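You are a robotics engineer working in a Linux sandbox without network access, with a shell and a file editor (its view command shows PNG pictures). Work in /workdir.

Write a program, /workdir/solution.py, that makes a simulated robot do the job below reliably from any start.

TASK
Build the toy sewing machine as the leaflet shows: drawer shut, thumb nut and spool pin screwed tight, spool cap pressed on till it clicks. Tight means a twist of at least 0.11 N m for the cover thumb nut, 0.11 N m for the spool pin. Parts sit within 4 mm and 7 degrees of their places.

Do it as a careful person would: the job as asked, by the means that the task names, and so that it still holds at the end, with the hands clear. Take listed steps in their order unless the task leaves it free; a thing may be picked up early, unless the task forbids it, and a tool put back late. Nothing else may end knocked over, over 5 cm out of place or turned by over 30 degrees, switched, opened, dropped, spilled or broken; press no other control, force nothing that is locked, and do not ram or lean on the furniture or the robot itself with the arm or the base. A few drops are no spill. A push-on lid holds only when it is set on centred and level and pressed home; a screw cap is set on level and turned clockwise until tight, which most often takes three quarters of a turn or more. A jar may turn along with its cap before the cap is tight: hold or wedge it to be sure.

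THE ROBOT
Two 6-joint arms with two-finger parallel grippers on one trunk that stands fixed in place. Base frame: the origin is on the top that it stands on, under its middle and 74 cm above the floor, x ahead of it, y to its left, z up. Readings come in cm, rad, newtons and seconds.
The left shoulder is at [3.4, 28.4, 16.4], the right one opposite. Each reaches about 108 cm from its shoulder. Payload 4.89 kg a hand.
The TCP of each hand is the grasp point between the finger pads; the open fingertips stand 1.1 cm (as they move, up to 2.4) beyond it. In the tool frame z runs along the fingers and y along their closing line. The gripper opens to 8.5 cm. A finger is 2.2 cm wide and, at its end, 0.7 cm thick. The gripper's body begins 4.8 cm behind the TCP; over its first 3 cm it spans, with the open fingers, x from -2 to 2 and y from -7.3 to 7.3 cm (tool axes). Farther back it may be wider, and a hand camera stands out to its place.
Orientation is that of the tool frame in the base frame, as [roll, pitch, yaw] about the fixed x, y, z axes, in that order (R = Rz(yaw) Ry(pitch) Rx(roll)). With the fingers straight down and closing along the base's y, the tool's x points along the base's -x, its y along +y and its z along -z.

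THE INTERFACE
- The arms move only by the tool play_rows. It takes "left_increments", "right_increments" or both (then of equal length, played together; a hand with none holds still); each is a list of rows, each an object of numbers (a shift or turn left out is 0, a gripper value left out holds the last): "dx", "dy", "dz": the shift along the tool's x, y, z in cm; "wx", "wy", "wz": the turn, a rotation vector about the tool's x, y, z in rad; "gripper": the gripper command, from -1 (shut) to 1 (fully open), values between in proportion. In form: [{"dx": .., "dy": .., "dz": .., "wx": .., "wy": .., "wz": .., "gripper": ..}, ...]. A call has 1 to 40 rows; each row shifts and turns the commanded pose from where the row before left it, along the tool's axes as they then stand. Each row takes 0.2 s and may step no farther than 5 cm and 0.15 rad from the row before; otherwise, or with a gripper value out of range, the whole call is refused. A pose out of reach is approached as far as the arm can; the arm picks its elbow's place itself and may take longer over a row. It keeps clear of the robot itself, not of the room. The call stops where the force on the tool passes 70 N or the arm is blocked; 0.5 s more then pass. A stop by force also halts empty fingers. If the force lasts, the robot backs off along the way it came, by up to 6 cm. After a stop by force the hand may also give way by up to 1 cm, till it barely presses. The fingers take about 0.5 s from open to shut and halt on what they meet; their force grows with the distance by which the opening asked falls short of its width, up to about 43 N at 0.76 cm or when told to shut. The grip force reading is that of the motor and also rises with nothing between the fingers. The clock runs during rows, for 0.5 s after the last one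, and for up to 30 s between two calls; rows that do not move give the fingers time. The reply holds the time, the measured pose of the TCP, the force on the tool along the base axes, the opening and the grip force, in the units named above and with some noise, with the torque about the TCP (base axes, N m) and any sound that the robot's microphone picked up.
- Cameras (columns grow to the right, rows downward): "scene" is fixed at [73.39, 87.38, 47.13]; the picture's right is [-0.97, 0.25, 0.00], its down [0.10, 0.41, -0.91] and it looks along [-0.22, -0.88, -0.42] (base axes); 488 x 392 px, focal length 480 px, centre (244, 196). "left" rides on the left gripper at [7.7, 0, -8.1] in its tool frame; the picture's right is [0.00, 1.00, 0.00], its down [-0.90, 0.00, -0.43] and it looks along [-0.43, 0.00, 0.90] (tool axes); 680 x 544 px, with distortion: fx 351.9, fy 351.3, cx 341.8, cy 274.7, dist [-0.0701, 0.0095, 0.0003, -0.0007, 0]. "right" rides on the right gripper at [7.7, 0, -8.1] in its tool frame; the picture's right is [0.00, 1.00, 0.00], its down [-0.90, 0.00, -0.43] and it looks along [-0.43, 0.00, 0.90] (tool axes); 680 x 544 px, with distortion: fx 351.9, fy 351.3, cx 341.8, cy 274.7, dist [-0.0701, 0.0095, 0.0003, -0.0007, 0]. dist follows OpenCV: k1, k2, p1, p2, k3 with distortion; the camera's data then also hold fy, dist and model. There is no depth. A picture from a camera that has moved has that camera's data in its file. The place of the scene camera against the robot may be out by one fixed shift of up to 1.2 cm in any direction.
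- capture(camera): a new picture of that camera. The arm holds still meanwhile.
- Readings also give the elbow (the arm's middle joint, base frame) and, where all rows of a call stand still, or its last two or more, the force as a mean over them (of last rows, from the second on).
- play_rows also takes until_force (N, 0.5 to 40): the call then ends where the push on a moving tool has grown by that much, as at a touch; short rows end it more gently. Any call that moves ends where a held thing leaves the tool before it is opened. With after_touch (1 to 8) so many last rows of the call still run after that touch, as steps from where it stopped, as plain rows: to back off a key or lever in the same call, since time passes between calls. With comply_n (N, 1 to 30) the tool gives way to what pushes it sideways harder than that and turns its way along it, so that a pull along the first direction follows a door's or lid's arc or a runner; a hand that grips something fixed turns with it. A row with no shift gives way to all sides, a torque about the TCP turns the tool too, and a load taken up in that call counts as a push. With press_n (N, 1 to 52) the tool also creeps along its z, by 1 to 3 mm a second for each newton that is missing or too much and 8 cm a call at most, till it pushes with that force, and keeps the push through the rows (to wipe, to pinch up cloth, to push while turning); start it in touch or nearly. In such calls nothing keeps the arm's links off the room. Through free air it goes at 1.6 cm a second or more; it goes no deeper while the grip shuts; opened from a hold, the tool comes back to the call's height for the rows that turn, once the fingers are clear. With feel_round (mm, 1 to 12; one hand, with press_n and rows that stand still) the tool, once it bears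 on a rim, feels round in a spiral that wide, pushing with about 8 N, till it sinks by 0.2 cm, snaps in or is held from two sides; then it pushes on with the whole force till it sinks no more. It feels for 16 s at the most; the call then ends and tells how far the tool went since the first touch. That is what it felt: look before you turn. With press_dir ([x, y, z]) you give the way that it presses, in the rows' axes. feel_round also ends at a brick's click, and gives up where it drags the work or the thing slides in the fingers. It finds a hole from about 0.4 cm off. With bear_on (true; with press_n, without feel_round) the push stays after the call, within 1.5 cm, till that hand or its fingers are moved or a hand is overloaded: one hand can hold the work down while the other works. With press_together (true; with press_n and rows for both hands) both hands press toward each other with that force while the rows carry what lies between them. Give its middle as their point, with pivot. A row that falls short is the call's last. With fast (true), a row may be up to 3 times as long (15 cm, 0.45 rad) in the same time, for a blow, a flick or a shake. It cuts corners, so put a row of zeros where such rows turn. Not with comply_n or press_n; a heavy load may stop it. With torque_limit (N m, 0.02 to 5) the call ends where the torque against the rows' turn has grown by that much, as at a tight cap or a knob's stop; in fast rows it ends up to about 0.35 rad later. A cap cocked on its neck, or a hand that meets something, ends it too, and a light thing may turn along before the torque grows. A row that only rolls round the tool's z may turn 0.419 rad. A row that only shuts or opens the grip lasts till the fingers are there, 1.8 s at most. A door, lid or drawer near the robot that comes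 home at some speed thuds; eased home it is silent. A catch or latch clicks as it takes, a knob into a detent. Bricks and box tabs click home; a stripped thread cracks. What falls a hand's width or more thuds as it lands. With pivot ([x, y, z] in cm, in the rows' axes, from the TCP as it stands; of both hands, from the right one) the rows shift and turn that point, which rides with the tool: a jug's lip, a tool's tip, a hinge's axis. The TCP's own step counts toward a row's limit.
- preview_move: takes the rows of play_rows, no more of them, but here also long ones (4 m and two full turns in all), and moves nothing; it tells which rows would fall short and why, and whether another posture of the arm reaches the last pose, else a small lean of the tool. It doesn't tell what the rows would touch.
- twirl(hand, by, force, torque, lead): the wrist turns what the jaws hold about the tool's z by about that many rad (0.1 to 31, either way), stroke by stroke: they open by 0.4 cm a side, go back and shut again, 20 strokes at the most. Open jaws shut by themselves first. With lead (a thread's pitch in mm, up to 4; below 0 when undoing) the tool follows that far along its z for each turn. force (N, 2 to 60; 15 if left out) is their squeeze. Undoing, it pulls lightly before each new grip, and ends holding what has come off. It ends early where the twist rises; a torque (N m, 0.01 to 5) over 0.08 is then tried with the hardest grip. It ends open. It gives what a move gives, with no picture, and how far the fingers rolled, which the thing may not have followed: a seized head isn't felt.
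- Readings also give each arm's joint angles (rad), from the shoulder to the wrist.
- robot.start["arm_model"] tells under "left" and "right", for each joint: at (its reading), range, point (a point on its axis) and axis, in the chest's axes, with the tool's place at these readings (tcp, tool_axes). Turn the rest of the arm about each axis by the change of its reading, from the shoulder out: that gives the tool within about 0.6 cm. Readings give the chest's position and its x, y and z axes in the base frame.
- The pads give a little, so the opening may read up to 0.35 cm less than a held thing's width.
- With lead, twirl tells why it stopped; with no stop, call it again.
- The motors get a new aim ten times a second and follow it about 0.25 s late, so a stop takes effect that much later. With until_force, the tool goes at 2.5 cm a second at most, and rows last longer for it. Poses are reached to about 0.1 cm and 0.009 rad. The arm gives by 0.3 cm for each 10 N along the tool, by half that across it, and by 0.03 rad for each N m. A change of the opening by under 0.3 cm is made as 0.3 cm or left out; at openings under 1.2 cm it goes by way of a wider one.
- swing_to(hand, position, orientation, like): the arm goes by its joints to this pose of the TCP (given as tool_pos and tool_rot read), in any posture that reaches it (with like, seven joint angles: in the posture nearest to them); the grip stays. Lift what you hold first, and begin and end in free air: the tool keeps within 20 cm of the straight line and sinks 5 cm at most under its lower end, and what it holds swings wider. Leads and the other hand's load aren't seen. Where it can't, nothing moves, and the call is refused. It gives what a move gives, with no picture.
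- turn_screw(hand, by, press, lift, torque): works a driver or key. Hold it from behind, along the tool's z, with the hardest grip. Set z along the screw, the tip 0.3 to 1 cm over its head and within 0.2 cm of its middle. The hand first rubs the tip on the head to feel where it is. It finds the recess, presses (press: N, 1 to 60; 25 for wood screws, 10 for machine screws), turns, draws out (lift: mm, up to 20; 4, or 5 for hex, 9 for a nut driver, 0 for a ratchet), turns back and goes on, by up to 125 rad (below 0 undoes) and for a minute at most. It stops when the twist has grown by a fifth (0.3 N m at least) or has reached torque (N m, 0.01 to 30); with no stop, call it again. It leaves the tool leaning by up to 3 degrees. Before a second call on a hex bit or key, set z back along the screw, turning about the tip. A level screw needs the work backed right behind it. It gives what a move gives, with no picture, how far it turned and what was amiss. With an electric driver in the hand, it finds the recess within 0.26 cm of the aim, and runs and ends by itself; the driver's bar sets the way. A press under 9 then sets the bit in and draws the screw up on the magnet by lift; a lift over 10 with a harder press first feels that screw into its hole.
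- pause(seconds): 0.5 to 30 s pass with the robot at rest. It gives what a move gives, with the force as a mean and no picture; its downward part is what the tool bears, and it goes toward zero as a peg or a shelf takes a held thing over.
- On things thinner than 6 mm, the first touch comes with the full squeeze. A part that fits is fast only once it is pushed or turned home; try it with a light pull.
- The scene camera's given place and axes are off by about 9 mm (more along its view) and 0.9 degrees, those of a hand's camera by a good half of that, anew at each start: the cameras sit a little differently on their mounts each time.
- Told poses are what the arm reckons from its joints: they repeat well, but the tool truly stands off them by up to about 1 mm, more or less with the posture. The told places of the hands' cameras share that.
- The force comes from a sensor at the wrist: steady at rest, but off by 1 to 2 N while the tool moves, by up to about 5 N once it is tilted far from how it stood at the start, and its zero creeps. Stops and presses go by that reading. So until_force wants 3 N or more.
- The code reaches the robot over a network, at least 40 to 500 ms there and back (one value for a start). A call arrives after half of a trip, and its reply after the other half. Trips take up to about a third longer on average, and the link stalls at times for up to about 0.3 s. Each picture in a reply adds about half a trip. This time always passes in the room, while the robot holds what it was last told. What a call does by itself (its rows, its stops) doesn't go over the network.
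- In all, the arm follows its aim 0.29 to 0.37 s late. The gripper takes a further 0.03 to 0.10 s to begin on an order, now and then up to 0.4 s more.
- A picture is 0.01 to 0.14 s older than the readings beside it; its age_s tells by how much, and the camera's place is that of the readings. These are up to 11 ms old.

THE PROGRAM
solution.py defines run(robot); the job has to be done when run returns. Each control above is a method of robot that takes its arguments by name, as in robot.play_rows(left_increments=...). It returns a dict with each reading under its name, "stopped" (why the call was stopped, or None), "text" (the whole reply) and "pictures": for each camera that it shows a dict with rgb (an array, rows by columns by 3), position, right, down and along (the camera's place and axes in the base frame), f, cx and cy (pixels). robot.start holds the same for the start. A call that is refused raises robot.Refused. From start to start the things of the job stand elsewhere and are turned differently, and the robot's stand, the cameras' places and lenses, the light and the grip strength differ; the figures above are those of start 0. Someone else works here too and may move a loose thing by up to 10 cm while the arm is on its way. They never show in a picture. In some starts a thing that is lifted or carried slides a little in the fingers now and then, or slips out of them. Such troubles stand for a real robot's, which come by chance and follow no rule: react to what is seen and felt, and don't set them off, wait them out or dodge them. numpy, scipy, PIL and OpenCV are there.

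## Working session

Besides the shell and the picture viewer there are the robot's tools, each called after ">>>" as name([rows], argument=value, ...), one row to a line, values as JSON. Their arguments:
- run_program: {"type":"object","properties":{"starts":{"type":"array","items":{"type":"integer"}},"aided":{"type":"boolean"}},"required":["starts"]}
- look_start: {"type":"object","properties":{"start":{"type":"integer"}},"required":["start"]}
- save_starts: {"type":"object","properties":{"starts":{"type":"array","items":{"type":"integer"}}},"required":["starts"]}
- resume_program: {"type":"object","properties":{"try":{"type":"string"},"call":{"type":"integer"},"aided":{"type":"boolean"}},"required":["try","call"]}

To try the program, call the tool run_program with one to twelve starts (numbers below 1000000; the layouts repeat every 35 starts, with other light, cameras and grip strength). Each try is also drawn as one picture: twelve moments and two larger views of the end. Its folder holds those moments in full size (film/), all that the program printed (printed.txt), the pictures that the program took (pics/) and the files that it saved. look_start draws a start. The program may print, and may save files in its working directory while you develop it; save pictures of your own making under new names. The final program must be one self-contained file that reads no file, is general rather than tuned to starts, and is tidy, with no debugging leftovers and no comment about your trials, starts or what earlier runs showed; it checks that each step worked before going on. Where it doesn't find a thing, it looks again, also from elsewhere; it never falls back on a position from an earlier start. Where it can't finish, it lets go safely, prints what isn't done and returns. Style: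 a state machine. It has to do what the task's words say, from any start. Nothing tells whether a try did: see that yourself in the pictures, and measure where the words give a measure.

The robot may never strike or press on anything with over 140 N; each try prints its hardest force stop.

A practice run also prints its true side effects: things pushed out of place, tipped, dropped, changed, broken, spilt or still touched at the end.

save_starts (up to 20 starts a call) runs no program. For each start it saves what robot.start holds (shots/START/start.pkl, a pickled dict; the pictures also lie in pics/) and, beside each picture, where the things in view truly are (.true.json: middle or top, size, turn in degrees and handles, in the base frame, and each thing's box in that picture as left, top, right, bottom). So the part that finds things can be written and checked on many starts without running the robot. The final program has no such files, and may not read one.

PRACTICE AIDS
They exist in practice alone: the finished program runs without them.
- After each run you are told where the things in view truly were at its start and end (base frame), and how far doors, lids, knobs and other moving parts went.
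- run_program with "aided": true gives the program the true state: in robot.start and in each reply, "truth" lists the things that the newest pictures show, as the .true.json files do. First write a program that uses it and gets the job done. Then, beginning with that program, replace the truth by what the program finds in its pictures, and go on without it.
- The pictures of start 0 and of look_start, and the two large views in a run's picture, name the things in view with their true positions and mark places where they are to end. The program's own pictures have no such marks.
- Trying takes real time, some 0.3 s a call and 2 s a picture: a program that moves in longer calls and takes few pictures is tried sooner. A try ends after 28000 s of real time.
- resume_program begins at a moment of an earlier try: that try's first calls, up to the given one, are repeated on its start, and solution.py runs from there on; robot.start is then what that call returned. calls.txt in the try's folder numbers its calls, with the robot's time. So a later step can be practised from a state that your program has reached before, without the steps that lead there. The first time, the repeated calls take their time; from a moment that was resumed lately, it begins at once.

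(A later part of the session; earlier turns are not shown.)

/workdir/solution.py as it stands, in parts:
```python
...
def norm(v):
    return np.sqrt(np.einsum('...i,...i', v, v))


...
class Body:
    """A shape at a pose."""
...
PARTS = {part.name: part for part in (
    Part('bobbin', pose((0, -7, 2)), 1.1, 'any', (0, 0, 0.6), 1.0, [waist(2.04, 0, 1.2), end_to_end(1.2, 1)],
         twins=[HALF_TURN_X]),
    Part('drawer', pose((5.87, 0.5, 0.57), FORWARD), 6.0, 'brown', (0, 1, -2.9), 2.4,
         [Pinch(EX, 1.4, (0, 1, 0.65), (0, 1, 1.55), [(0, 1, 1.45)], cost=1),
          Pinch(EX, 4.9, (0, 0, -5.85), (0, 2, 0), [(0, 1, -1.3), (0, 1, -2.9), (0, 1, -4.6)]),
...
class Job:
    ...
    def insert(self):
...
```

>>> run_program(starts=[700,701,702,703,704,705,706,707,708,709,710,711])

```text
start 700: the program ran to its end; ended at 2355 s after 737 calls; force stops 0; side effects: none; picture: runs/052_start700/film.png
truly, at the start (base frame, cm): toy drawer middle [57.5, -28.5, 2.0], turned -148.0 degrees; toy bobbin middle [45.0, 43.7, 1.1], turned 23.0 degrees; toy needle plate middle [54.5, -15.0, 2.2], turned 90.0 degrees; toy thimble middle [60.4, 20.9, 0.9], turned 81.0 degrees; toy pincushion middle [57.9, 8.0, 2.5], turned -75.0 degrees; toy pillar middle [38.3, 25.5, 4.9], turned -106.0 degrees; tension knob middle [52.4, 36.5, 4.0], turned 90.0 degrees; toy arm middle [33.5, -20.6, 4.6], turned 90.0 degrees; handwheel shaft middle [47.0, -19.9, 4.1], turned 90.0 degrees; top cover middle [40.5, -23.0, 1.7], turned 90.0 degrees; needle bar middle [34.0, 32.4, 6.0], turned 90.0 degrees; presser bar middle [34.0, 37.6, 6.7], turned 90.0 degrees; toy spool middle [29.8, 1.5, 3.2], turned -108.0 degrees; cover thumb nut middle [54.4, 42.2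, 1.7], turned -131.0 degrees; spool pin middle [48.9, 30.0, 2.2], turned 123.0 degrees; spool cap middle [51.7, 0.2, 1.7], turned -78.0 degrees
truly, at the end (base frame, cm): toy drawer middle [43.6, 6.0, 2.6], turned 92.0 degrees; toy needle plate middle [40.1, -1.8, 4.9], turned -88.0 degrees; toy thimble middle [44.2, 5.9, 5.5], turned -100.0 degrees; toy pincushion middle [35.8, 5.6, 5.9], turned -165.0 degrees; toy pillar middle [39.7, 12.3, 8.3], turned 92.0 degrees; tension knob middle [41.7, 12.3, 8.2], turned 90.0 degrees; toy arm middle [39.9, 5.2, 12.9], turned 92.0 degrees; handwheel shaft middle [40.6, 9.4, 13.2], turned 92.0 degrees; top cover middle [39.8, 7.8, 14.7], turned 92.0 degrees; needle bar middle [40.9, -2.9, 11.8], turned -31.0 degrees; presser bar middle [39.4, -0.7, 11.1], turned 15.0 degrees; toy spool middle [38.7, 11.2, 19.8], turned -161.0 degrees; cover thumb nut middle [38.9, 4.7, 16.1], turned 153.0 degrees; spool pin middle [38.7, 11.2, 19.1], turned -60.0 degrees; spool cap middle [38.7, 11.2, 22.8], turned -45.0 degrees
The sewing machine is built.

start 701: the program ran to its end; ended at 2241 s after 733 calls; force stops 0; side effects: none; picture: runs/052_start701/film.png
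truly, at the start (base frame, cm): toy drawer middle [55.3, -47.1, 2.0], turned -85.0 degrees; toy bobbin middle [63.2, -2.8, 1.6], turned -59.0 degrees; toy needle plate middle [59.5, -30.0, 2.2], turned 90.0 degrees; toy thimble middle [44.1, 24.9, 2.1], turned 176.0 degrees; toy pincushion middle [60.8, 27.4, 2.5], turned -82.0 degrees; toy pillar middle [38.4, 11.4, 4.9], turned -12.0 degrees; tension knob middle [57.4, 21.5, 4.0], turned 90.0 degrees; toy arm middle [28.6, -42.9, 3.4], turned 147.0 degrees; handwheel shaft middle [52.0, -34.9, 4.1], turned 90.0 degrees; top cover middle [45.5, -38.0, 1.7], turned 90.0 degrees; needle bar middle [39.0, 17.4, 6.0], turned 90.0 degrees; presser bar middle [39.0, 22.6, 6.7], turned 90.0 degrees; toy spool middle [55.3, 9.8, 3.2], turned -127.0 degrees; cover thumb nut middle [50.4, 26.7, 1.7], turned 82.0 degrees; spool pin middle [58.4, 1.0, 2.2], turned -157.0 degrees; spool cap middle [56.8, -20.5, 1.7], turned 110.0 degrees
truly, at the end (base frame, cm): toy drawer middle [49.2, -8.2, 2.6], turned 97.0 degrees; toy needle plate middle [46.4, -16.1, 4.9], turned -83.0 degrees; toy thimble middle [49.7, -8.1, 5.5], turned -179.0 degrees; toy pincushion middle [41.4, -9.2, 5.9], turned -155.0 degrees; toy pillar middle [44.7, -2.2, 8.3], turned 97.0 degrees; tension knob middle [46.8, -1.9, 8.2], turned 97.0 degrees; toy arm middle [45.6, -9.3, 12.9], turned 97.0 degrees; handwheel shaft middle [45.9, -5.0, 13.2], turned 97.0 degrees; top cover middle [45.3, -6.6, 14.7], turned 97.0 degrees; needle bar middle [47.2, -17.2, 11.8], turned 18.0 degrees; presser bar middle [45.5, -15.1, 11.1], turned 72.0 degrees; toy spool middle [43.8, -3.3, 19.8], turned -139.0 degrees; cover thumb nut middle [44.6, -9.8, 16.1],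 turned -54.0 degrees; spool pin middle [43.8, -3.3, 19.1], turned -20.0 degrees; spool cap middle [43.8, -3.3, 22.8], turned 119.0 degrees
nut: the left hand fell short: stopped in row 12 (left hand): the held thing left the tool; the commanded pose is now the measured one
The sewing machine is built.

start 702: the program ran to its end; ended at 2148 s after 703 calls; force stops 0; side effects: none; picture: runs/052_start702/film.png
truly, at the start (base frame, cm): toy drawer middle [62.0, -32.2, 2.0], turned 10.0 degrees; toy bobbin middle [35.6, 15.7, 1.6], turned -27.0 degrees; toy needle plate middle [59.5, -15.0, 2.2], turned 90.0 degrees; toy thimble middle [61.0, 19.1, 2.1], turned -113.0 degrees; toy pincushion middle [54.3, 21.0, 2.5], turned -64.0 degrees; toy pillar middle [35.3, 22.6, 4.9], turned 67.0 degrees; tension knob middle [57.4, 36.5, 4.0], turned 90.0 degrees; toy arm middle [38.5, -20.6, 4.6], turned 90.0 degrees; handwheel shaft middle [52.0, -19.9, 4.1], turned 90.0 degrees; top cover middle [45.5, -23.0, 1.7], turned 90.0 degrees; needle bar middle [39.0, 32.4, 6.0], turned 90.0 degrees; presser bar middle [39.0, 37.6, 6.7], turned 90.0 degrees; toy spool middle [31.3, 32.4, 1.5], turned -89.0 degrees; cover thumb nut middle [43.2, 30.7, 1.7], turned 148.0 degrees; spool pin middle [44.9, 38.8, 2.2], turned 104.0 degrees; spool cap middle [59.4, 12.3, 1.7], turned -159.0 degrees
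truly, at the end (base frame, cm): toy drawer middle [48.2, 6.6, 2.6], turned 92.0 degrees; toy needle plate middle [44.8, -1.1, 4.9], turned -88.0 degrees; toy thimble middle [48.7, 6.6, 5.5], turned -87.0 degrees; toy pincushion middle [40.4, 6.2, 5.9], turned -48.0 degrees; toy pillar middle [44.3, 12.9, 8.3], turned 92.0 degrees; tension knob middle [46.4, 13.0, 8.2], turned 91.0 degrees; toy arm middle [44.5, 5.8, 12.9], turned 92.0 degrees; handwheel shaft middle [45.2, 10.0, 13.2], turned 92.0 degrees; top cover middle [44.4, 8.4, 14.7], turned 92.0 degrees; needle bar middle [45.5, -2.2, 11.8], turned -26.0 degrees; presser bar middle [44.1, 0.0, 11.1], turned 79.0 degrees; toy spool middle [43.3, 11.9, 19.8], turned 164.0 degrees; cover thumb nut middle [43.6, 5.3, 16.1], turned 104.0 degrees; spool pin middle [43.3, 11.9, 19.1], turned -96.0 degrees; spool cap middle [43.3, 11.8, 22.8], turned -157.0 degrees
bobbin: it has moved
plate: it has slid in the fingers, or its seat has moved
The sewing machine is built.

start 703: the program ran to its end; ended at 2426 s after 783 calls; force stops 0; side effects: none; picture: runs/052_start703/film.png
truly, at the start (base frame, cm): toy drawer middle [61.6, -37.4, 2.0], turned -3.0 degrees; toy bobbin middle [52.1, 26.6, 1.6], turned 107.0 degrees; toy needle plate middle [59.5, -25.0, 2.2], turned 90.0 degrees; toy thimble middle [63.0, -5.8, 2.1], turned -67.0 degrees; toy pincushion middle [49.4, 21.3, 2.5], turned -30.0 degrees; toy pillar middle [69.3, 6.0, 2.5], turned 9.0 degrees; tension knob middle [57.4, 26.5, 4.0], turned 90.0 degrees; toy arm middle [30.6, -34.8, 3.5], turned 154.0 degrees; handwheel shaft middle [52.0, -29.9, 4.1], turned 90.0 degrees; top cover middle [45.5, -33.0, 1.7],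 turned 90.0 degrees; needle bar middle [39.0, 22.4, 6.0], turned 90.0 degrees; presser bar middle [39.0, 27.6, 6.7], turned 90.0 degrees; toy spool middle [67.5, 15.8, 1.5], turned -98.0 degrees; cover thumb nut middle [52.8, 34.1, 1.2], turned 5.0 degrees; spool pin middle [43.7, 21.2, 2.2], turned 103.0 degrees; spool cap middle [54.6, -11.9, 1.7], turned -53.0 degrees
truly, at the end (base frame, cm): toy drawer middle [49.0, -4.3, 2.6], turned 90.0 degrees; toy needle plate middle [45.3, -11.8, 4.9], turned -90.0 degrees; toy thimble middle [49.5, -4.3, 5.5], turned -88.0 degrees; toy pincushion middle [41.2, -4.3, 5.9], turned -55.0 degrees; toy pillar middle [45.3, 2.1, 8.3], turned 90.0 degrees; tension knob middle [47.3, 2.2, 8.2], turned 92.0 degrees; toy arm middle [45.3, -5.0, 12.9], turned 90.0 degrees; handwheel shaft middle [46.1, -0.8, 13.2], turned 90.0 degrees; top cover middle [45.3, -2.3, 14.7], turned 90.0 degrees; needle bar middle [46.0, -13.1, 11.8], turned 87.0 degrees; presser bar middle [44.6, -10.7, 11.1], turned 77.0 degrees; toy spool middle [44.2, 1.1, 19.8], turned -125.0 degrees; cover thumb nut middle [44.3, -5.4, 16.1], turned -168.0 degrees; spool pin middle [44.2, 1.1, 19.1], turned -88.0 degrees; spool cap middle [44.2, 1.1, 22.8], turned -70.0 degrees
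drawer: it does not go into its seat
The sewing machine is built.

start 704: the program ran to its end; ended at 2411 s after 767 calls; force stops 0; side effects: none; picture: runs/052_start704/film.png
truly, at the start (base frame, cm): toy drawer middle [61.4, -32.7, 2.0], turned 106.0 degrees; toy bobbin middle [37.6, 22.0, 1.6], turned -88.0 degrees; toy needle plate middle [59.5, -15.0, 2.2], turned 90.0 degrees; toy thimble middle [47.1, 20.4, 2.1], turned 103.0 degrees; toy pincushion middle [35.7, 13.0, 2.5], turned -66.0 degrees; toy pillar middle [53.0, 21.1, 4.9], turned -151.0 degrees; tension knob middle [57.4, 36.5, 4.0], turned 90.0 degrees; toy arm middle [32.2, -26.8, 3.2], turned -63.0 degrees; handwheel shaft middle [52.0, -19.9, 4.1], turned 90.0 degrees; top cover middle [44.1, -21.1, 1.7], turned 96.0 degrees; needle bar middle [39.0, 32.4, 6.0], turned 90.0 degrees; presser bar middle [39.0, 37.6, 6.7], turned 90.0 degrees; toy spool middle [67.0, 34.4, 1.5], turned -92.0 degrees; cover thumb nut middle [34.8, 4.4, 1.7], turned 45.0 degrees; spool pin middle [65.0, 19.5, 1.2], turned 26.0 degrees; spool cap middle [60.1, 9.6, 1.7], turned -141.0 degrees
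truly, at the end (base frame, cm): toy drawer middle [48.6, 5.5, 2.6], turned 93.0 degrees; toy needle plate middle [45.2, -2.2, 4.9], turned -87.0 degrees; toy thimble middle [49.1, 5.5, 5.5], turned 65.0 degrees; toy pincushion middle [40.7, 5.1, 5.9], turned -75.0 degrees; toy pillar middle [44.5, 11.8, 8.3], turned 94.0 degrees; tension knob middle [46.6, 11.9, 8.2], turned 93.0 degrees; toy arm middle [44.9, 4.7, 12.9], turned 93.0 degrees; handwheel shaft middle [45.5, 9.0, 13.2], turned 93.0 degrees; top cover middle [44.7, 7.3, 14.7], turned 93.0 degrees; needle bar middle [46.0, -3.3, 11.8], turned -39.0 degrees; presser bar middle [44.4, -1.2, 11.1], turned 73.0 degrees; toy spool middle [43.5, 10.7, 19.8], turned -160.0 degrees; cover thumb nut middle [43.9, 4.2, 16.1], turned -17.0 degrees; spool pin middle [43.5, 10.7, 19.1], turned -36.0 degrees; spool cap middle [43.5, 10.7, 22.8], turned 168.0 degrees
The sewing machine is built.

start 705: the program ran to its end; ended at 2277 s after 783 calls; force stops 0; side effects: none; picture: runs/052_start705/film.png
truly, at the start (base frame, cm): toy drawer middle [64.7, -12.2, 1.7], turned 148.0 degrees; toy bobbin middle [41.7, 5.2, 1.6], turned 145.0 degrees; toy needle plate middle [59.5, -30.0, 2.2], turned 90.0 degrees; toy thimble middle [32.9, -3.4, 0.9], turned 88.0 degrees; toy pincushion middle [45.2, 18.4, 2.5], turned -127.0 degrees; toy pillar middle [59.1, 27.4, 4.9], turned -57.0 degrees; tension knob middle [57.4, 21.5, 4.0], turned 90.0 degrees; toy arm middle [29.5, -40.7, 3.5], turned 141.0 degrees; handwheel shaft middle [55.2, -46.1, 2.2], turned -58.0 degrees; top cover middle [45.5, -38.0, 1.7], turned 90.0 degrees; needle bar middle [39.0, 17.4, 6.0], turned 90.0 degrees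; presser bar middle [39.0, 22.6, 6.7], turned 90.0 degrees; toy spool middle [44.1, 31.9, 1.5], turned 179.0 degrees; cover thumb nut middle [33.8, 12.1, 1.3], turned 143.0 degrees; spool pin middle [38.6, 28.3, 2.2], turned -142.0 degrees; spool cap middle [56.8, -14.1, 1.7], turned -8.0 degrees
truly, at the end (base frame, cm): toy drawer middle [49.0, -9.2, 2.6], turned 91.0 degrees; toy needle plate middle [45.4, -16.7, 4.9], turned -89.0 degrees; toy thimble middle [49.5, -9.2, 5.5], turned 57.0 degrees; toy pincushion middle [41.2, -9.3, 5.9], turned 109.0 degrees; toy pillar middle [45.2, -2.7, 8.3], turned 91.0 degrees; tension knob middle [47.3, -2.7, 8.2], turned 91.0 degrees; toy arm middle [45.3, -9.8, 12.9], turned 90.0 degrees; handwheel shaft middle [46.0, -5.6, 13.2], turned 90.0 degrees; top cover middle [45.2, -7.2, 14.7], turned 90.0 degrees; needle bar middle [46.1, -17.9, 11.8], turned -1.0 degrees; presser bar middle [44.6, -15.6, 11.1], turned 64.0 degrees; toy spool middle [44.1, -3.7, 19.8], turned -20.0 degrees; cover thumb nut middle [44.3, -10.2, 16.1], turned 109.0 degrees; spool pin middle [44.2, -3.7, 19.1], turned 33.0 degrees; spool cap middle [44.2, -3.7, 22.8], turned 25.0 degrees
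The sewing machine is built.

start 706: the program ran to its end; ended at 2176 s after 760 calls; force stops 0; side effects: none; picture: runs/052_start706/film.png
truly, at the start (base frame, cm): toy drawer middle [57.2, -31.6, 2.0], turned -101.0 degrees; toy bobbin middle [54.1, 40.9, 1.6], turned 145.0 degrees; toy needle plate middle [59.5, -15.0, 2.2], turned 90.0 degrees; toy thimble middle [65.0, 35.5, 0.9], turned 83.0 degrees; toy pincushion middle [51.8, 34.9, 2.5], turned 48.0 degrees; toy pillar middle [39.5, 23.0, 4.9], turned 90.0 degrees; tension knob middle [57.4, 36.5, 4.0], turned 90.0 degrees; toy arm middle [35.6, -19.9, 4.6], turned 90.0 degrees; handwheel shaft middle [62.5, -1.6, 2.7], turned -90.0 degrees; top cover middle [45.5, -23.0, 1.7], turned 90.0 degrees; needle bar middle [39.0, 32.4, 6.0], turned 90.0 degrees; presser bar middle [39.0, 37.6, 6.7], turned 90.0 degrees; toy spool middle [41.0, 42.9, 3.2], turned -49.0 degrees; cover thumb nut middle [59.6, 29.7, 1.7], turned 114.0 degrees; spool pin middle [52.4, 26.2, 2.2], turned -173.0 degrees; spool cap middle [54.5, -0.5, 1.7], turned 128.0 degrees
truly, at the end (base frame, cm): toy drawer middle [48.8, 5.7, 2.6], turned 91.0 degrees; toy needle plate middle [45.2, -1.9, 4.9], turned 91.0 degrees; toy thimble middle [49.4, 5.8, 5.5], turned -78.0 degrees; toy pincushion middle [41.0, 5.6, 5.9], turned -64.0 degrees; toy pillar middle [45.0, 12.1, 8.3], turned 92.0 degrees; tension knob middle [47.0, 12.2, 8.2], turned 91.0 degrees; toy arm middle [45.1, 5.0, 12.9], turned 91.0 degrees; handwheel shaft middle [45.8, 9.3, 13.2], turned 91.0 degrees; top cover middle [45.0, 7.7, 14.7], turned 91.0 degrees; needle bar middle [45.9, -3.0, 11.8], turned -31.0 degrees; presser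 bar middle [44.5, -0.7, 11.1], turned 58.0 degrees; toy spool middle [44.0, 11.1, 19.8], turned -135.0 degrees; cover thumb nut middle [44.1, 4.6, 16.1], turned 101.0 degrees; spool pin middle [43.9, 11.1, 19.1], turned -70.0 degrees; spool cap middle [43.9, 11.1, 22.8], turned 160.0 degrees
pincushion: it does not go into its seat
thimble: the left hand fell short: stopped in row 23 (left hand): the held thing left the tool; the commanded pose is now the measured one
The sewing machine is built.

start 707: the program ran to its end; ended at 2215 s after 765 calls; force stops 0; side effects: none; picture: runs/052_start707/film.png
truly, at the start (base frame, cm): toy drawer middle [59.4, -28.8, 2.0], turned -155.0 degrees; toy bobbin middle [57.1, 18.0, 1.6], turned 171.0 degrees; toy needle plate middle [59.5, -15.0, 2.2], turned 90.0 degrees; toy thimble middle [58.0, 32.6, 2.1], turned 69.0 degrees; toy pincushion middle [59.7, 42.9, 2.5], turned 82.0 degrees; toy pillar middle [49.2, 30.8, 4.9], turned 128.0 degrees; tension knob middle [57.4, 36.5, 4.0], turned 90.0 degrees; toy arm middle [38.3, -23.3, 4.6], turned 69.0 degrees; handwheel shaft middle [65.0, -2.2, 2.2], turned -149.0 degrees; top cover middle [48.2, -22.5, 1.7], turned -91.0 degrees; needle bar middle [39.0, 32.4, 6.0], turned 90.0 degrees; presser bar middle [39.0, 37.6, 6.7], turned 90.0 degrees; toy spool middle [36.1, 9.9, 3.2], turned -173.0 degrees; cover thumb nut middle [63.0, 6.8, 1.7], turned 135.0 degrees; spool pin middle [63.8, 32.9, 2.2], turned -126.0 degrees; spool cap middle [55.0, 6.4, 1.7], turned 153.0 degrees
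truly, at the end (base frame, cm): toy drawer middle [48.7, 6.0, 2.6], turned 89.0 degrees; toy needle plate middle [44.7, -1.3, 4.9], turned 88.0 degrees; toy thimble middle [49.2, 6.0, 5.5], turned -14.0 degrees; toy pincushion middle [40.8, 6.2, 5.9], turned -10.0 degrees; toy pillar middle [45.1, 12.7, 8.3], turned 88.0 degrees; tension knob middle [47.2, 12.6, 8.2], turned 87.0 degrees; toy arm middle [44.9, 5.5, 12.9], turned 88.0 degrees; handwheel shaft middle [45.9, 9.8, 13.2], turned 88.0 degrees; top cover middle [45.0, 8.2, 14.7], turned 88.0 degrees; needle bar middle [45.3, -2.5, 11.8], turned -29.0 degrees; presser bar middle [44.0, -0.2, 11.1], turned 55.0 degrees; toy spool middle [44.0, 11.7, 19.8], turned -56.0 degrees; cover thumb nut middle [43.9, 5.2, 16.1], turned 42.0 degrees; spool pin middle [44.1, 11.7, 19.1], turned -96.0 degrees; spool cap middle [44.1, 11.7, 22.8], turned 170.0 degrees
shaft: the right hand fell short: stopped in row 25 (right hand): the held thing left the tool; the commanded pose is now the measured one
The sewing machine is built.

start 708: the program ran to its end; ended at 2310 s after 724 calls; force stops 0; side effects: none; picture: runs/052_start708/film.png
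truly, at the start (base frame, cm): toy drawer middle [55.4, -39.1, 1.7], turned -78.0 degrees; toy bobbin middle [56.7, 15.9, 1.6], turned 156.0 degrees; toy needle plate middle [59.5, -20.0, 2.2], turned 90.0 degrees; toy thimble middle [43.0, 27.9, 2.1], turned 143.0 degrees; toy pincushion middle [53.6, 37.1, 2.5], turned 118.0 degrees; toy pillar middle [46.5, 15.8, 4.9], turned 122.0 degrees; tension knob middle [57.4, 31.5, 4.0], turned 90.0 degrees; toy arm middle [29.8, -36.0, 3.5], turned -166.0 degrees; handwheel shaft middle [52.0, -24.9, 4.1], turned 90.0 degrees; top cover middle [45.5, -28.0, 1.7], turned 90.0 degrees; needle bar middle [39.0, 27.4, 6.0], turned 90.0 degrees; presser bar middle [39.0, 32.6, 6.7], turned 90.0 degrees; toy spool middle [31.4, 33.4, 1.5], turned -88.0 degrees; cover thumb nut middle [34.9, 1.1, 1.7], turned 25.0 degrees; spool pin middle [61.1, 20.1, 2.2], turned 119.0 degrees; spool cap middle [57.1, -9.0, 1.7], turned -16.0 degrees
truly, at the end (base frame, cm): toy drawer middle [47.9, 1.3, 2.6], turned 95.0 degrees; toy needle plate middle [44.9, -6.5, 4.9], turned -85.0 degrees; toy thimble middle [48.4, 1.3, 5.5], turned 150.0 degrees; toy pincushion middle [40.1, 0.6, 5.9], turned 75.0 degrees; toy pillar middle [43.6, 7.5, 8.3], turned 95.0 degrees; tension knob middle [45.7, 7.6, 8.2], turned 93.0 degrees; toy arm middle [44.2, 0.4, 12.9], turned 95.0 degrees; handwheel shaft middle [44.7, 4.6, 13.2], turned 94.0 degrees; top cover middle [44.0, 3.0, 14.7], turned 94.0 degrees; needle bar middle [45.6, -7.6, 11.8], turned 59.0 degrees; presser bar middle [44.0, -5.5, 11.1], turned 71.0 degrees; toy spool middle [42.7, 6.3, 19.8], turned 152.0 degrees; cover thumb nut middle [43.3, -0.1, 16.1], turned 58.0 degrees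; spool pin middle [42.7, 6.4, 19.1], turned -78.0 degrees; spool cap middle [42.7, 6.4, 22.8], turned 17.0 degrees
drawer: it does not go into its seat
The sewing machine is built.

start 709: the program ran to its end; ended at 2134 s after 777 calls; force stops 0; side effects: none; picture: runs/052_start709/film.png
truly, at the start (base frame, cm): toy drawer middle [63.2, -33.8, 1.8], turned -125.0 degrees; toy bobbin middle [55.4, 30.8, 1.6], turned -132.0 degrees; toy needle plate middle [59.5, -15.0, 2.2], turned 90.0 degrees; toy thimble middle [63.0, 27.4, 2.1], turned -143.0 degrees; toy pincushion middle [54.8, -7.6, 2.5], turned -16.0 degrees; toy pillar middle [63.4, 8.6, 4.9], turned -31.0 degrees; tension knob middle [57.4, 36.5, 4.0], turned 90.0 degrees; toy arm middle [38.5, -20.6, 4.6], turned 90.0 degrees; handwheel shaft middle [52.0, -19.9, 4.1], turned 90.0 degrees; top cover middle [45.5, -23.0, 1.7], turned 90.0 degrees; needle bar middle [39.0, 32.4, 6.0], turned 90.0 degrees; presser bar middle [39.0, 37.6, 6.7], turned 90.0 degrees; toy spool middle [35.8, 16.2, 3.2], turned -121.0 degrees; cover thumb nut middle [49.8, 23.4, 1.7], turned 101.0 degrees; spool pin middle [54.6, 16.8, 2.2], turned -29.0 degrees; spool cap middle [54.7, 8.6, 1.7], turned 103.0 degrees
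truly, at the end (base frame, cm): toy drawer middle [48.1, 6.6, 2.6], turned 98.0 degrees; toy needle plate middle [45.6, -1.4, 4.9], turned -81.0 degrees; toy thimble middle [48.6, 6.7, 5.5], turned -148.0 degrees; toy pincushion middle [40.4, 5.4, 5.9], turned 12.0 degrees; toy pillar middle [43.4, 12.4, 8.3], turned 99.0 degrees; tension knob middle [45.6, 12.8, 8.2], turned 97.0 degrees; toy arm middle [44.5, 5.4, 12.9], turned 99.0 degrees; handwheel shaft middle [44.6, 9.7, 13.2], turned 98.0 degrees; top cover middle [44.1, 8.0, 14.7], turned 99.0 degrees; needle bar middle [46.4, -2.4, 11.8], turned -7.0 degrees; presser bar middle [44.7, -0.5, 11.1], turned 54.0 degrees; toy spool middle [42.6, 11.3, 19.8], turned -88.0 degrees; cover thumb nut middle [43.6, 4.9, 16.1], turned 57.0 degrees; spool pin middle [42.5, 11.3, 19.1], turned -64.0 degrees; spool cap middle [42.5, 11.3, 22.8], turned 71.0 degrees
The sewing machine is built.

start 710: the program ran to its end; ended at 2420 s after 813 calls; force stops 0; side effects: none; picture: runs/052_start710/film.png
truly, at the start (base frame, cm): toy drawer middle [62.8, -28.9, 2.0], turned -116.0 degrees; toy bobbin middle [61.9, 27.9, 1.6], turned -105.0 degrees; toy needle plate middle [59.5, -20.0, 2.2], turned 90.0 degrees; toy pincushion middle [43.7, 36.0, 2.5], turned -160.0 degrees; toy pillar middle [39.5, 18.0, 4.9], turned 90.0 degrees; tension knob middle [57.4, 31.5, 4.0], turned 90.0 degrees; toy arm middle [38.5, -25.6, 4.6], turned 90.0 degrees; handwheel shaft middle [52.0, -24.9, 4.1], turned 90.0 degrees; top cover middle [45.5, -28.0, 1.7], turned 90.0 degrees; needle bar middle [39.0, 27.4, 6.0], turned 90.0 degrees; presser bar middle [39.0, 32.6, 6.7], turned 90.0 degrees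; toy spool middle [45.4, 16.7, 3.2], turned -87.0 degrees; cover thumb nut middle [54.9, 12.6, 1.7], turned 87.0 degrees; spool pin middle [53.5, 20.2, 2.2], turned 120.0 degrees; spool cap middle [62.3, 2.6, 1.7], turned -10.0 degrees; toy machine bed middle [45.5, 0.0, 8.8], turned 90.0 degrees
truly, at the end (base frame, cm): toy drawer middle [48.3, 1.5, 2.6], turned 98.0 degrees; toy needle plate middle [45.6, -6.5, 4.9], turned -82.0 degrees; toy thimble middle [48.8, 1.6, 5.5], turned -136.0 degrees; toy pincushion middle [40.6, 0.4, 5.9], turned -180.0 degrees; toy pillar middle [43.7, 7.4, 8.3], turned 97.0 degrees; tension knob middle [45.8, 7.7, 8.2], turned 96.0 degrees; toy arm middle [44.6, 0.3, 12.9], turned 97.0 degrees; handwheel shaft middle [44.9, 4.6, 13.2], turned 97.0 degrees; top cover middle [44.3, 3.0, 14.7], turned 97.0 degrees; needle bar middle [46.3, -7.6, 11.8], turned 58.0 degrees; presser bar middle [44.6, -5.5, 11.1], turned 55.0 degrees; toy spool middle [42.9, 6.3, 19.8], turned -109.0 degrees; cover thumb nut middle [43.7, -0.2, 16.1], turned 41.0 degrees; spool pin middle [42.9, 6.3, 19.1], turned 6.0 degrees; spool cap middle [42.9, 6.3, 22.8], turned -10.0 degrees
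pincushion: it is not where it was
The sewing machine is built.

start 711: the program ran to its end; ended at 2123 s after 742 calls; force stops 0; side effects: none; picture: runs/052_start711/film.png
truly, at the start (base frame, cm): toy drawer middle [63.0, -43.8, 2.0], turned -11.0 degrees; toy bobbin middle [63.3, 9.6, 1.6], turned -116.0 degrees; toy needle plate middle [59.5, -30.0, 2.2], turned 90.0 degrees; toy thimble middle [44.3, 14.0, 2.1], turned 49.0 degrees; toy pincushion middle [64.9, 27.1, 2.0], turned 77.0 degrees; toy pillar middle [43.4, -25.1, 4.9], turned -13.0 degrees; tension knob middle [57.4, 21.5, 4.0], turned 90.0 degrees; toy arm middle [28.3, -36.6, 3.4], turned 175.0 degrees; handwheel shaft middle [52.0, -34.9, 4.1], turned 90.0 degrees; top cover middle [45.5, -38.0, 1.7], turned 90.0 degrees; needle bar middle [39.0, 17.4, 6.0], turned 90.0 degrees; presser bar middle [39.0, 22.6, 6.7], turned 90.0 degrees; toy spool middle [67.1, 1.0, 1.5], turned 90.0 degrees; cover thumb nut middle [57.5, 5.2, 1.7], turned 109.0 degrees; spool pin middle [40.9, 28.8, 2.2], turned -163.0 degrees; spool cap middle [60.5, -11.0, 1.7], turned -49.0 degrees
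truly, at the end (base frame, cm): toy drawer middle [49.6, -8.8, 2.6], turned 92.0 degrees; toy needle plate middle [46.1, -16.3, 4.9], turned -88.0 degrees; toy thimble middle [50.1, -8.8, 5.5], turned 36.0 degrees; toy pincushion middle [41.7, -9.1, 5.9], turned 16.0 degrees; toy pillar middle [45.6, -2.4, 8.3], turned 93.0 degrees; tension knob middle [47.7, -2.3, 8.2], turned 94.0 degrees; toy arm middle [45.9, -9.5, 12.9], turned 92.0 degrees; handwheel shaft middle [46.5, -5.2, 13.2], turned 92.0 degrees; top cover middle [45.7, -6.8, 14.7], turned 91.0 degrees; needle bar middle [46.8, -17.6, 11.8], turned 18.0 degrees; presser bar middle [45.3, -15.3, 11.1], turned 88.0 degrees; toy spool middle [44.6, -3.4, 19.8], turned 85.0 degrees; cover thumb nut middle [44.9, -9.9, 16.1], turned 106.0 degrees; spool pin middle [44.6, -3.4, 19.1], turned -4.0 degrees; spool cap middle [44.6, -3.4, 22.8], turned 27.0 degrees
cover: it does not go on the studs
needle bar: it did not come away
The sewing machine is built.
```

```bash
cd /workdir && ls -t tmp | head -12 && cat > tmp/ends52.py <<'EOF'
import numpy as np, sys
sys.path.insert(0,'.')
from solution import PARTS, Body
names=['drawer','plate','thimble','pincushion','pillar','knob','arm','shaft','cover','needle bar','presser bar','spool','nut','pin','cap']
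D={
700:"43.6 6.0 2.6 92;40.1 -1.8 4.9 -88;44.2 5.9 5.5 0;35.8 5.6 5.9 0;39.7 12.3 8.3 92;41.7 12.3 8.2 90;39.9 5.2 12.9 92;40.6 9.4 13.2 92;39.8 7.8 14.7 92;40.9 -2.9 11.8 0;39.4 -0.7 11.1 0;38.7 11.2 19.8 0;38.9 4.7 16.1 0;38.7 11.2 19.1 0;38.7 11.2 22.8 0",
701:"49.2 -8.2 2.6 97;46.4 -16.1 4.9 -83;49.7 -8.1 5.5 0;41.4 -9.2 5.9 0;44.7 -2.2 8.3 97;46.8 -1.9 8.2 97;45.6 -9.3 12.9 97;45.9 -5.0 13.2 97;45.3 -6.6 14.7 97;47.2 -17.2 11.8 0;45.5 -15.1 11.1 0;43.8 -3.3 19.8 0;44.6 -9.8 16.1 0;43.8 -3.3 19.1 0;43.8 -3.3 22.8 0",
702:"48.2 6.6 2.6 92;44.8 -1.1 4.9 -88;48.7 6.6 5.5 0;40.4 6.2 5.9 0;44.3 12.9 8.3 92;46.4 13.0 8.2 91;44.5 5.8 12.9 92;45.2 10.0 13.2 92;44.4 8.4 14.7 92;45.5 -2.2 11.8 0;44.1 0.0 11.1 0;43.3 11.9 19.8 0;43.6 5.3 16.1 0;43.3 11.9 19.1 0;43.3 11.8 22.8 0",
703:"49.0 -4.3 2.6 90;45.3 -11.8 4.9 -90;49.5 -4.3 5.5 0;41.2 -4.3 5.9 0;45.3 2.1 8.3 90;47.3 2.2 8.2 92;45.3 -5.0 12.9 90;46.1 -0.8 13.2 90;45.3 -2.3 14.7 90;46.0 -13.1 11.8 0;44.6 -10.7 11.1 0;44.2 1.1 19.8 0;44.3 -5.4 16.1 0;44.2 1.1 19.1 0;44.2 1.1 22.8 0",
704:"48.6 5.5 2.6 93;45.2 -2.2 4.9 -87;49.1 5.5 5.5 0;40.7 5.1 5.9 0;44.5 11.8 8.3 94;46.6 11.9 8.2 93;44.9 4.7 12.9 93;45.5 9.0 13.2 93;44.7 7.3 14.7 93;46.0 -3.3 11.8 0;44.4 -1.2 11.1 0;43.5 10.7 19.8 0;43.9 4.2 16.1 0;43.5 10.7 19.1 0;43.5 10.7 22.8 0",
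705:"49.0 -9.2 2.6 91;45.4 -16.7 4.9 -89;49.5 -9.2 5.5 0;41.2 -9.3 5.9 0;45.2 -2.7 8.3 91;47.3 -2.7 8.2 91;45.3 -9.8 12.9 90;46.0 -5.6 13.2 90;45.2 -7.2 14.7 90;46.1 -17.9 11.8 0;44.6 -15.6 11.1 0;44.1 -3.7 19.8 0;44.3 -10.2 16.1 0;44.2 -3.7 19.1 0;44.2 -3.7 22.8 0",
706:"48.8 5.7 2.6 91;45.2 -1.9 4.9 91;49.4 5.8 5.5 0;41.0 5.6 5.9 0;45.0 12.1 8.3 92;47.0 12.2 8.2 91;45.1 5.0 12.9 91;45.8 9.3 13.2 91;45.0 7.7 14.7 91;45.9 -3.0 11.8 0;44.5 -0.7 11.1 0;44.0 11.1 19.8 0;44.1 4.6 16.1 0;43.9 11.1 19.1 0;43.9 11.1 22.8 0",
707:"48.7 6.0 2.6 89;44.7 -1.3 4.9 88;49.2 6.0 5.5 0;40.8 6.2 5.9 0;45.1 12.7 8.3 88;47.2 12.6 8.2 87;44.9 5.5 12.9 88;45.9 9.8 13.2 88;45.0 8.2 14.7 88;45.3 -2.5 11.8 0;44.0 -0.2 11.1 0;44.0 11.7 19.8 0;43.9 5.2 16.1 0;44.1 11.7 19.1 0;44.1 11.7 22.8 0",
708:"47.9 1.3 2.6 95;44.9 -6.5 4.9 -85;48.4 1.3 5.5 0;40.1 0.6 5.9 0;43.6 7.5 8.3 95;45.7 7.6 8.2 93;44.2 0.4 12.9 95;44.7 4.6 13.2 94;44.0 3.0 14.7 94;45.6 -7.6 11.8 0;44.0 -5.5 11.1 0;42.7 6.3 19.8 0;43.3 -0.1 16.1 0;42.7 6.4 19.1 0;42.7 6.4 22.8 0",
709:"48.1 6.6 2.6 98;45.6 -1.4 4.9 -81;48.6 6.7 5.5 0;40.4 5.4 5.9 0;43.4 12.4 8.3 99;45.6 12.8 8.2 97;44.5 5.4 12.9 99;44.6 9.7 13.2 98;44.1 8.0 14.7 99;46.4 -2.4 11.8 0;44.7 -0.5 11.1 0;42.6 11.3 19.8 0;43.6 4.9 16.1 0;42.5 11.3 19.1 0;42.5 11.3 22.8 0",
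710:"48.3 1.5 2.6 98;45.6 -6.5 4.9 -82;48.8 1.6 5.5 0;40.6 0.4 5.9 0;43.7 7.4 8.3 97;45.8 7.7 8.2 96;44.6 0.3 12.9 97;44.9 4.6 13.2 97;44.3 3.0 14.7 97;46.3 -7.6 11.8 0;44.6 -5.5 11.1 0;42.9 6.3 19.8 0;43.7 -0.2 16.1 0;42.9 6.3 19.1 0;42.9 6.3 22.8 0",
711:"49.6 -8.8 2.6 92;46.1 -16.3 4.9 -88;50.1 -8.8 5.5 0;41.7 -9.1 5.9 0;45.6 -2.4 8.3 93;47.7 -2.3 8.2 94;45.9 -9.5 12.9 92;46.5 -5.2 13.2 92;45.7 -6.8 14.7 91;46.8 -17.6 11.8 0;45.3 -15.3 11.1 0;44.6 -3.4 19.8 0;44.9 -9.9 16.1 0;44.6 -3.4 19.1 0;44.6 -3.4 22.8 0"}
S=np.array([Body(PARTS[n].shape,PARTS[n].seat).centre for n in names])
for k,v in D.items():
    A=np.array([[float(x) for x in r.split()] for r in v.split(';')]);P=A[:,:3]
    i=[1,2,3,4,13]
    a=S[i,:2]-S[i,:2].mean(0);b=P[i,:2]-P[i,:2].mean(0)
    th=np.arctan2((a[:,0]*b[:,1]-a[:,1]*b[:,0]).sum(),(a*b).sum())
    R=np.array([[np.cos(th),-np.sin(th),0],[np.sin(th),np.cos(th),0],[0,0,1]])
    t=(P[i]-S[i]@R.T).mean(0);t[2]=1
    m=np.linalg.norm(P-S@R.T-t,axis=1)
    j=[0,1,4,5,6,7,8];ang=np.abs((A[j,3]-np.degrees(th))%180-90)
    print(k,'base',t[:2].round(1),'turn %.1f'%np.degrees(th),'worst %s %.1f mm'%(names[m.argmax()],10*m.max()),'worst angle %.1f'%ang.max())
EOF
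python3 tmp/ends52.py; for d in runs/052_start7*; do echo $d twirls $(grep -c twirl $d/calls.txt); done
```

```text
a.png
t83.py
t82.py
t81.py
t80.py
t75.py
final.py
t74.py
t73.py
t72.py
t71.py
t70.py
700 base [39.9  5.2] turn 1.8 worst drawer 1.5 mm worst angle 1.8
701 base [45.5 -9.1] turn 7.1 worst presser bar 1.5 mm worst angle 0.1
702 base [44.5  5.9] turn 2.2 worst needle bar 1.5 mm worst angle 1.2
703 base [45.3 -4.8] turn 0.2 worst needle bar 1.5 mm worst angle 1.8
704 base [44.8  4.8] turn 2.9 worst needle bar 1.6 mm worst angle 1.1
705 base [45.3 -9.7] turn 0.8 worst presser bar 1.5 mm worst angle 0.8
706 base [45.1  5.1] turn 1.1 worst presser bar 1.5 mm worst angle 0.9
707 base [44.9  5.7] turn -1.6 worst needle bar 1.6 mm worst angle 1.4
708 base [44.2  0.5] turn 5.1 worst presser bar 1.5 mm worst angle 2.1
709 base [44.5  5.5] turn 9.1 worst needle bar 1.7 mm worst angle 2.1
710 base [44.7  0.5] turn 7.8 worst needle bar 2.3 mm worst angle 1.8
711 base [45.8 -9.4] turn 2.1 worst presser bar 1.4 mm worst angle 1.9
runs/052_start700 twirls 6
runs/052_start701 twirls 6
runs/052_start702 twirls 6
runs/052_start703 twirls 6
runs/052_start704 twirls 6
runs/052_start705 twirls 6
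runs/052_start706 twirls 6
runs/052_start707 twirls 6
runs/052_start708 twirls 6
runs/052_start709 twirls 6
runs/052_start710 twirls 6
runs/052_start711 twirls 6
```

```bash
cd /workdir && ls runs/052_start700/film | tail -5; ls runs/052_start700/pics | head -6; ls runs/052_start700/pics | wc -l; cat runs/052_start700/pics/$(ls runs/052_start700/pics | grep json | sed -n 30p); grep -l -i bobbin tmp/*.py | xargs ls -t | head -3
```

```text
07_1010s.png
08_1250s.png
09_1621s.png
10_1936s.png
11_2355s.png
000_left.json
000_left.png
000_right.json
000_right.png
000_scene.json
000_scene.png
440
{"position": [50.94, 43.17, 13.57], "right": [0.5287, -0.8189, -0.2232], "down": [-0.5384, -0.5268, 0.6576], "along": [-0.6561, -0.2275, -0.7195], "f": 351.9, "cx": 341.8, "cy": 274.7, "fy": 351.3, "dist": [-0.0701, 0.0095, 0.0003, -0.0007, 0], "model": "radial", "age_s": 0.042}tmp/t83.py
tmp/t82.py
tmp/t81.py
```

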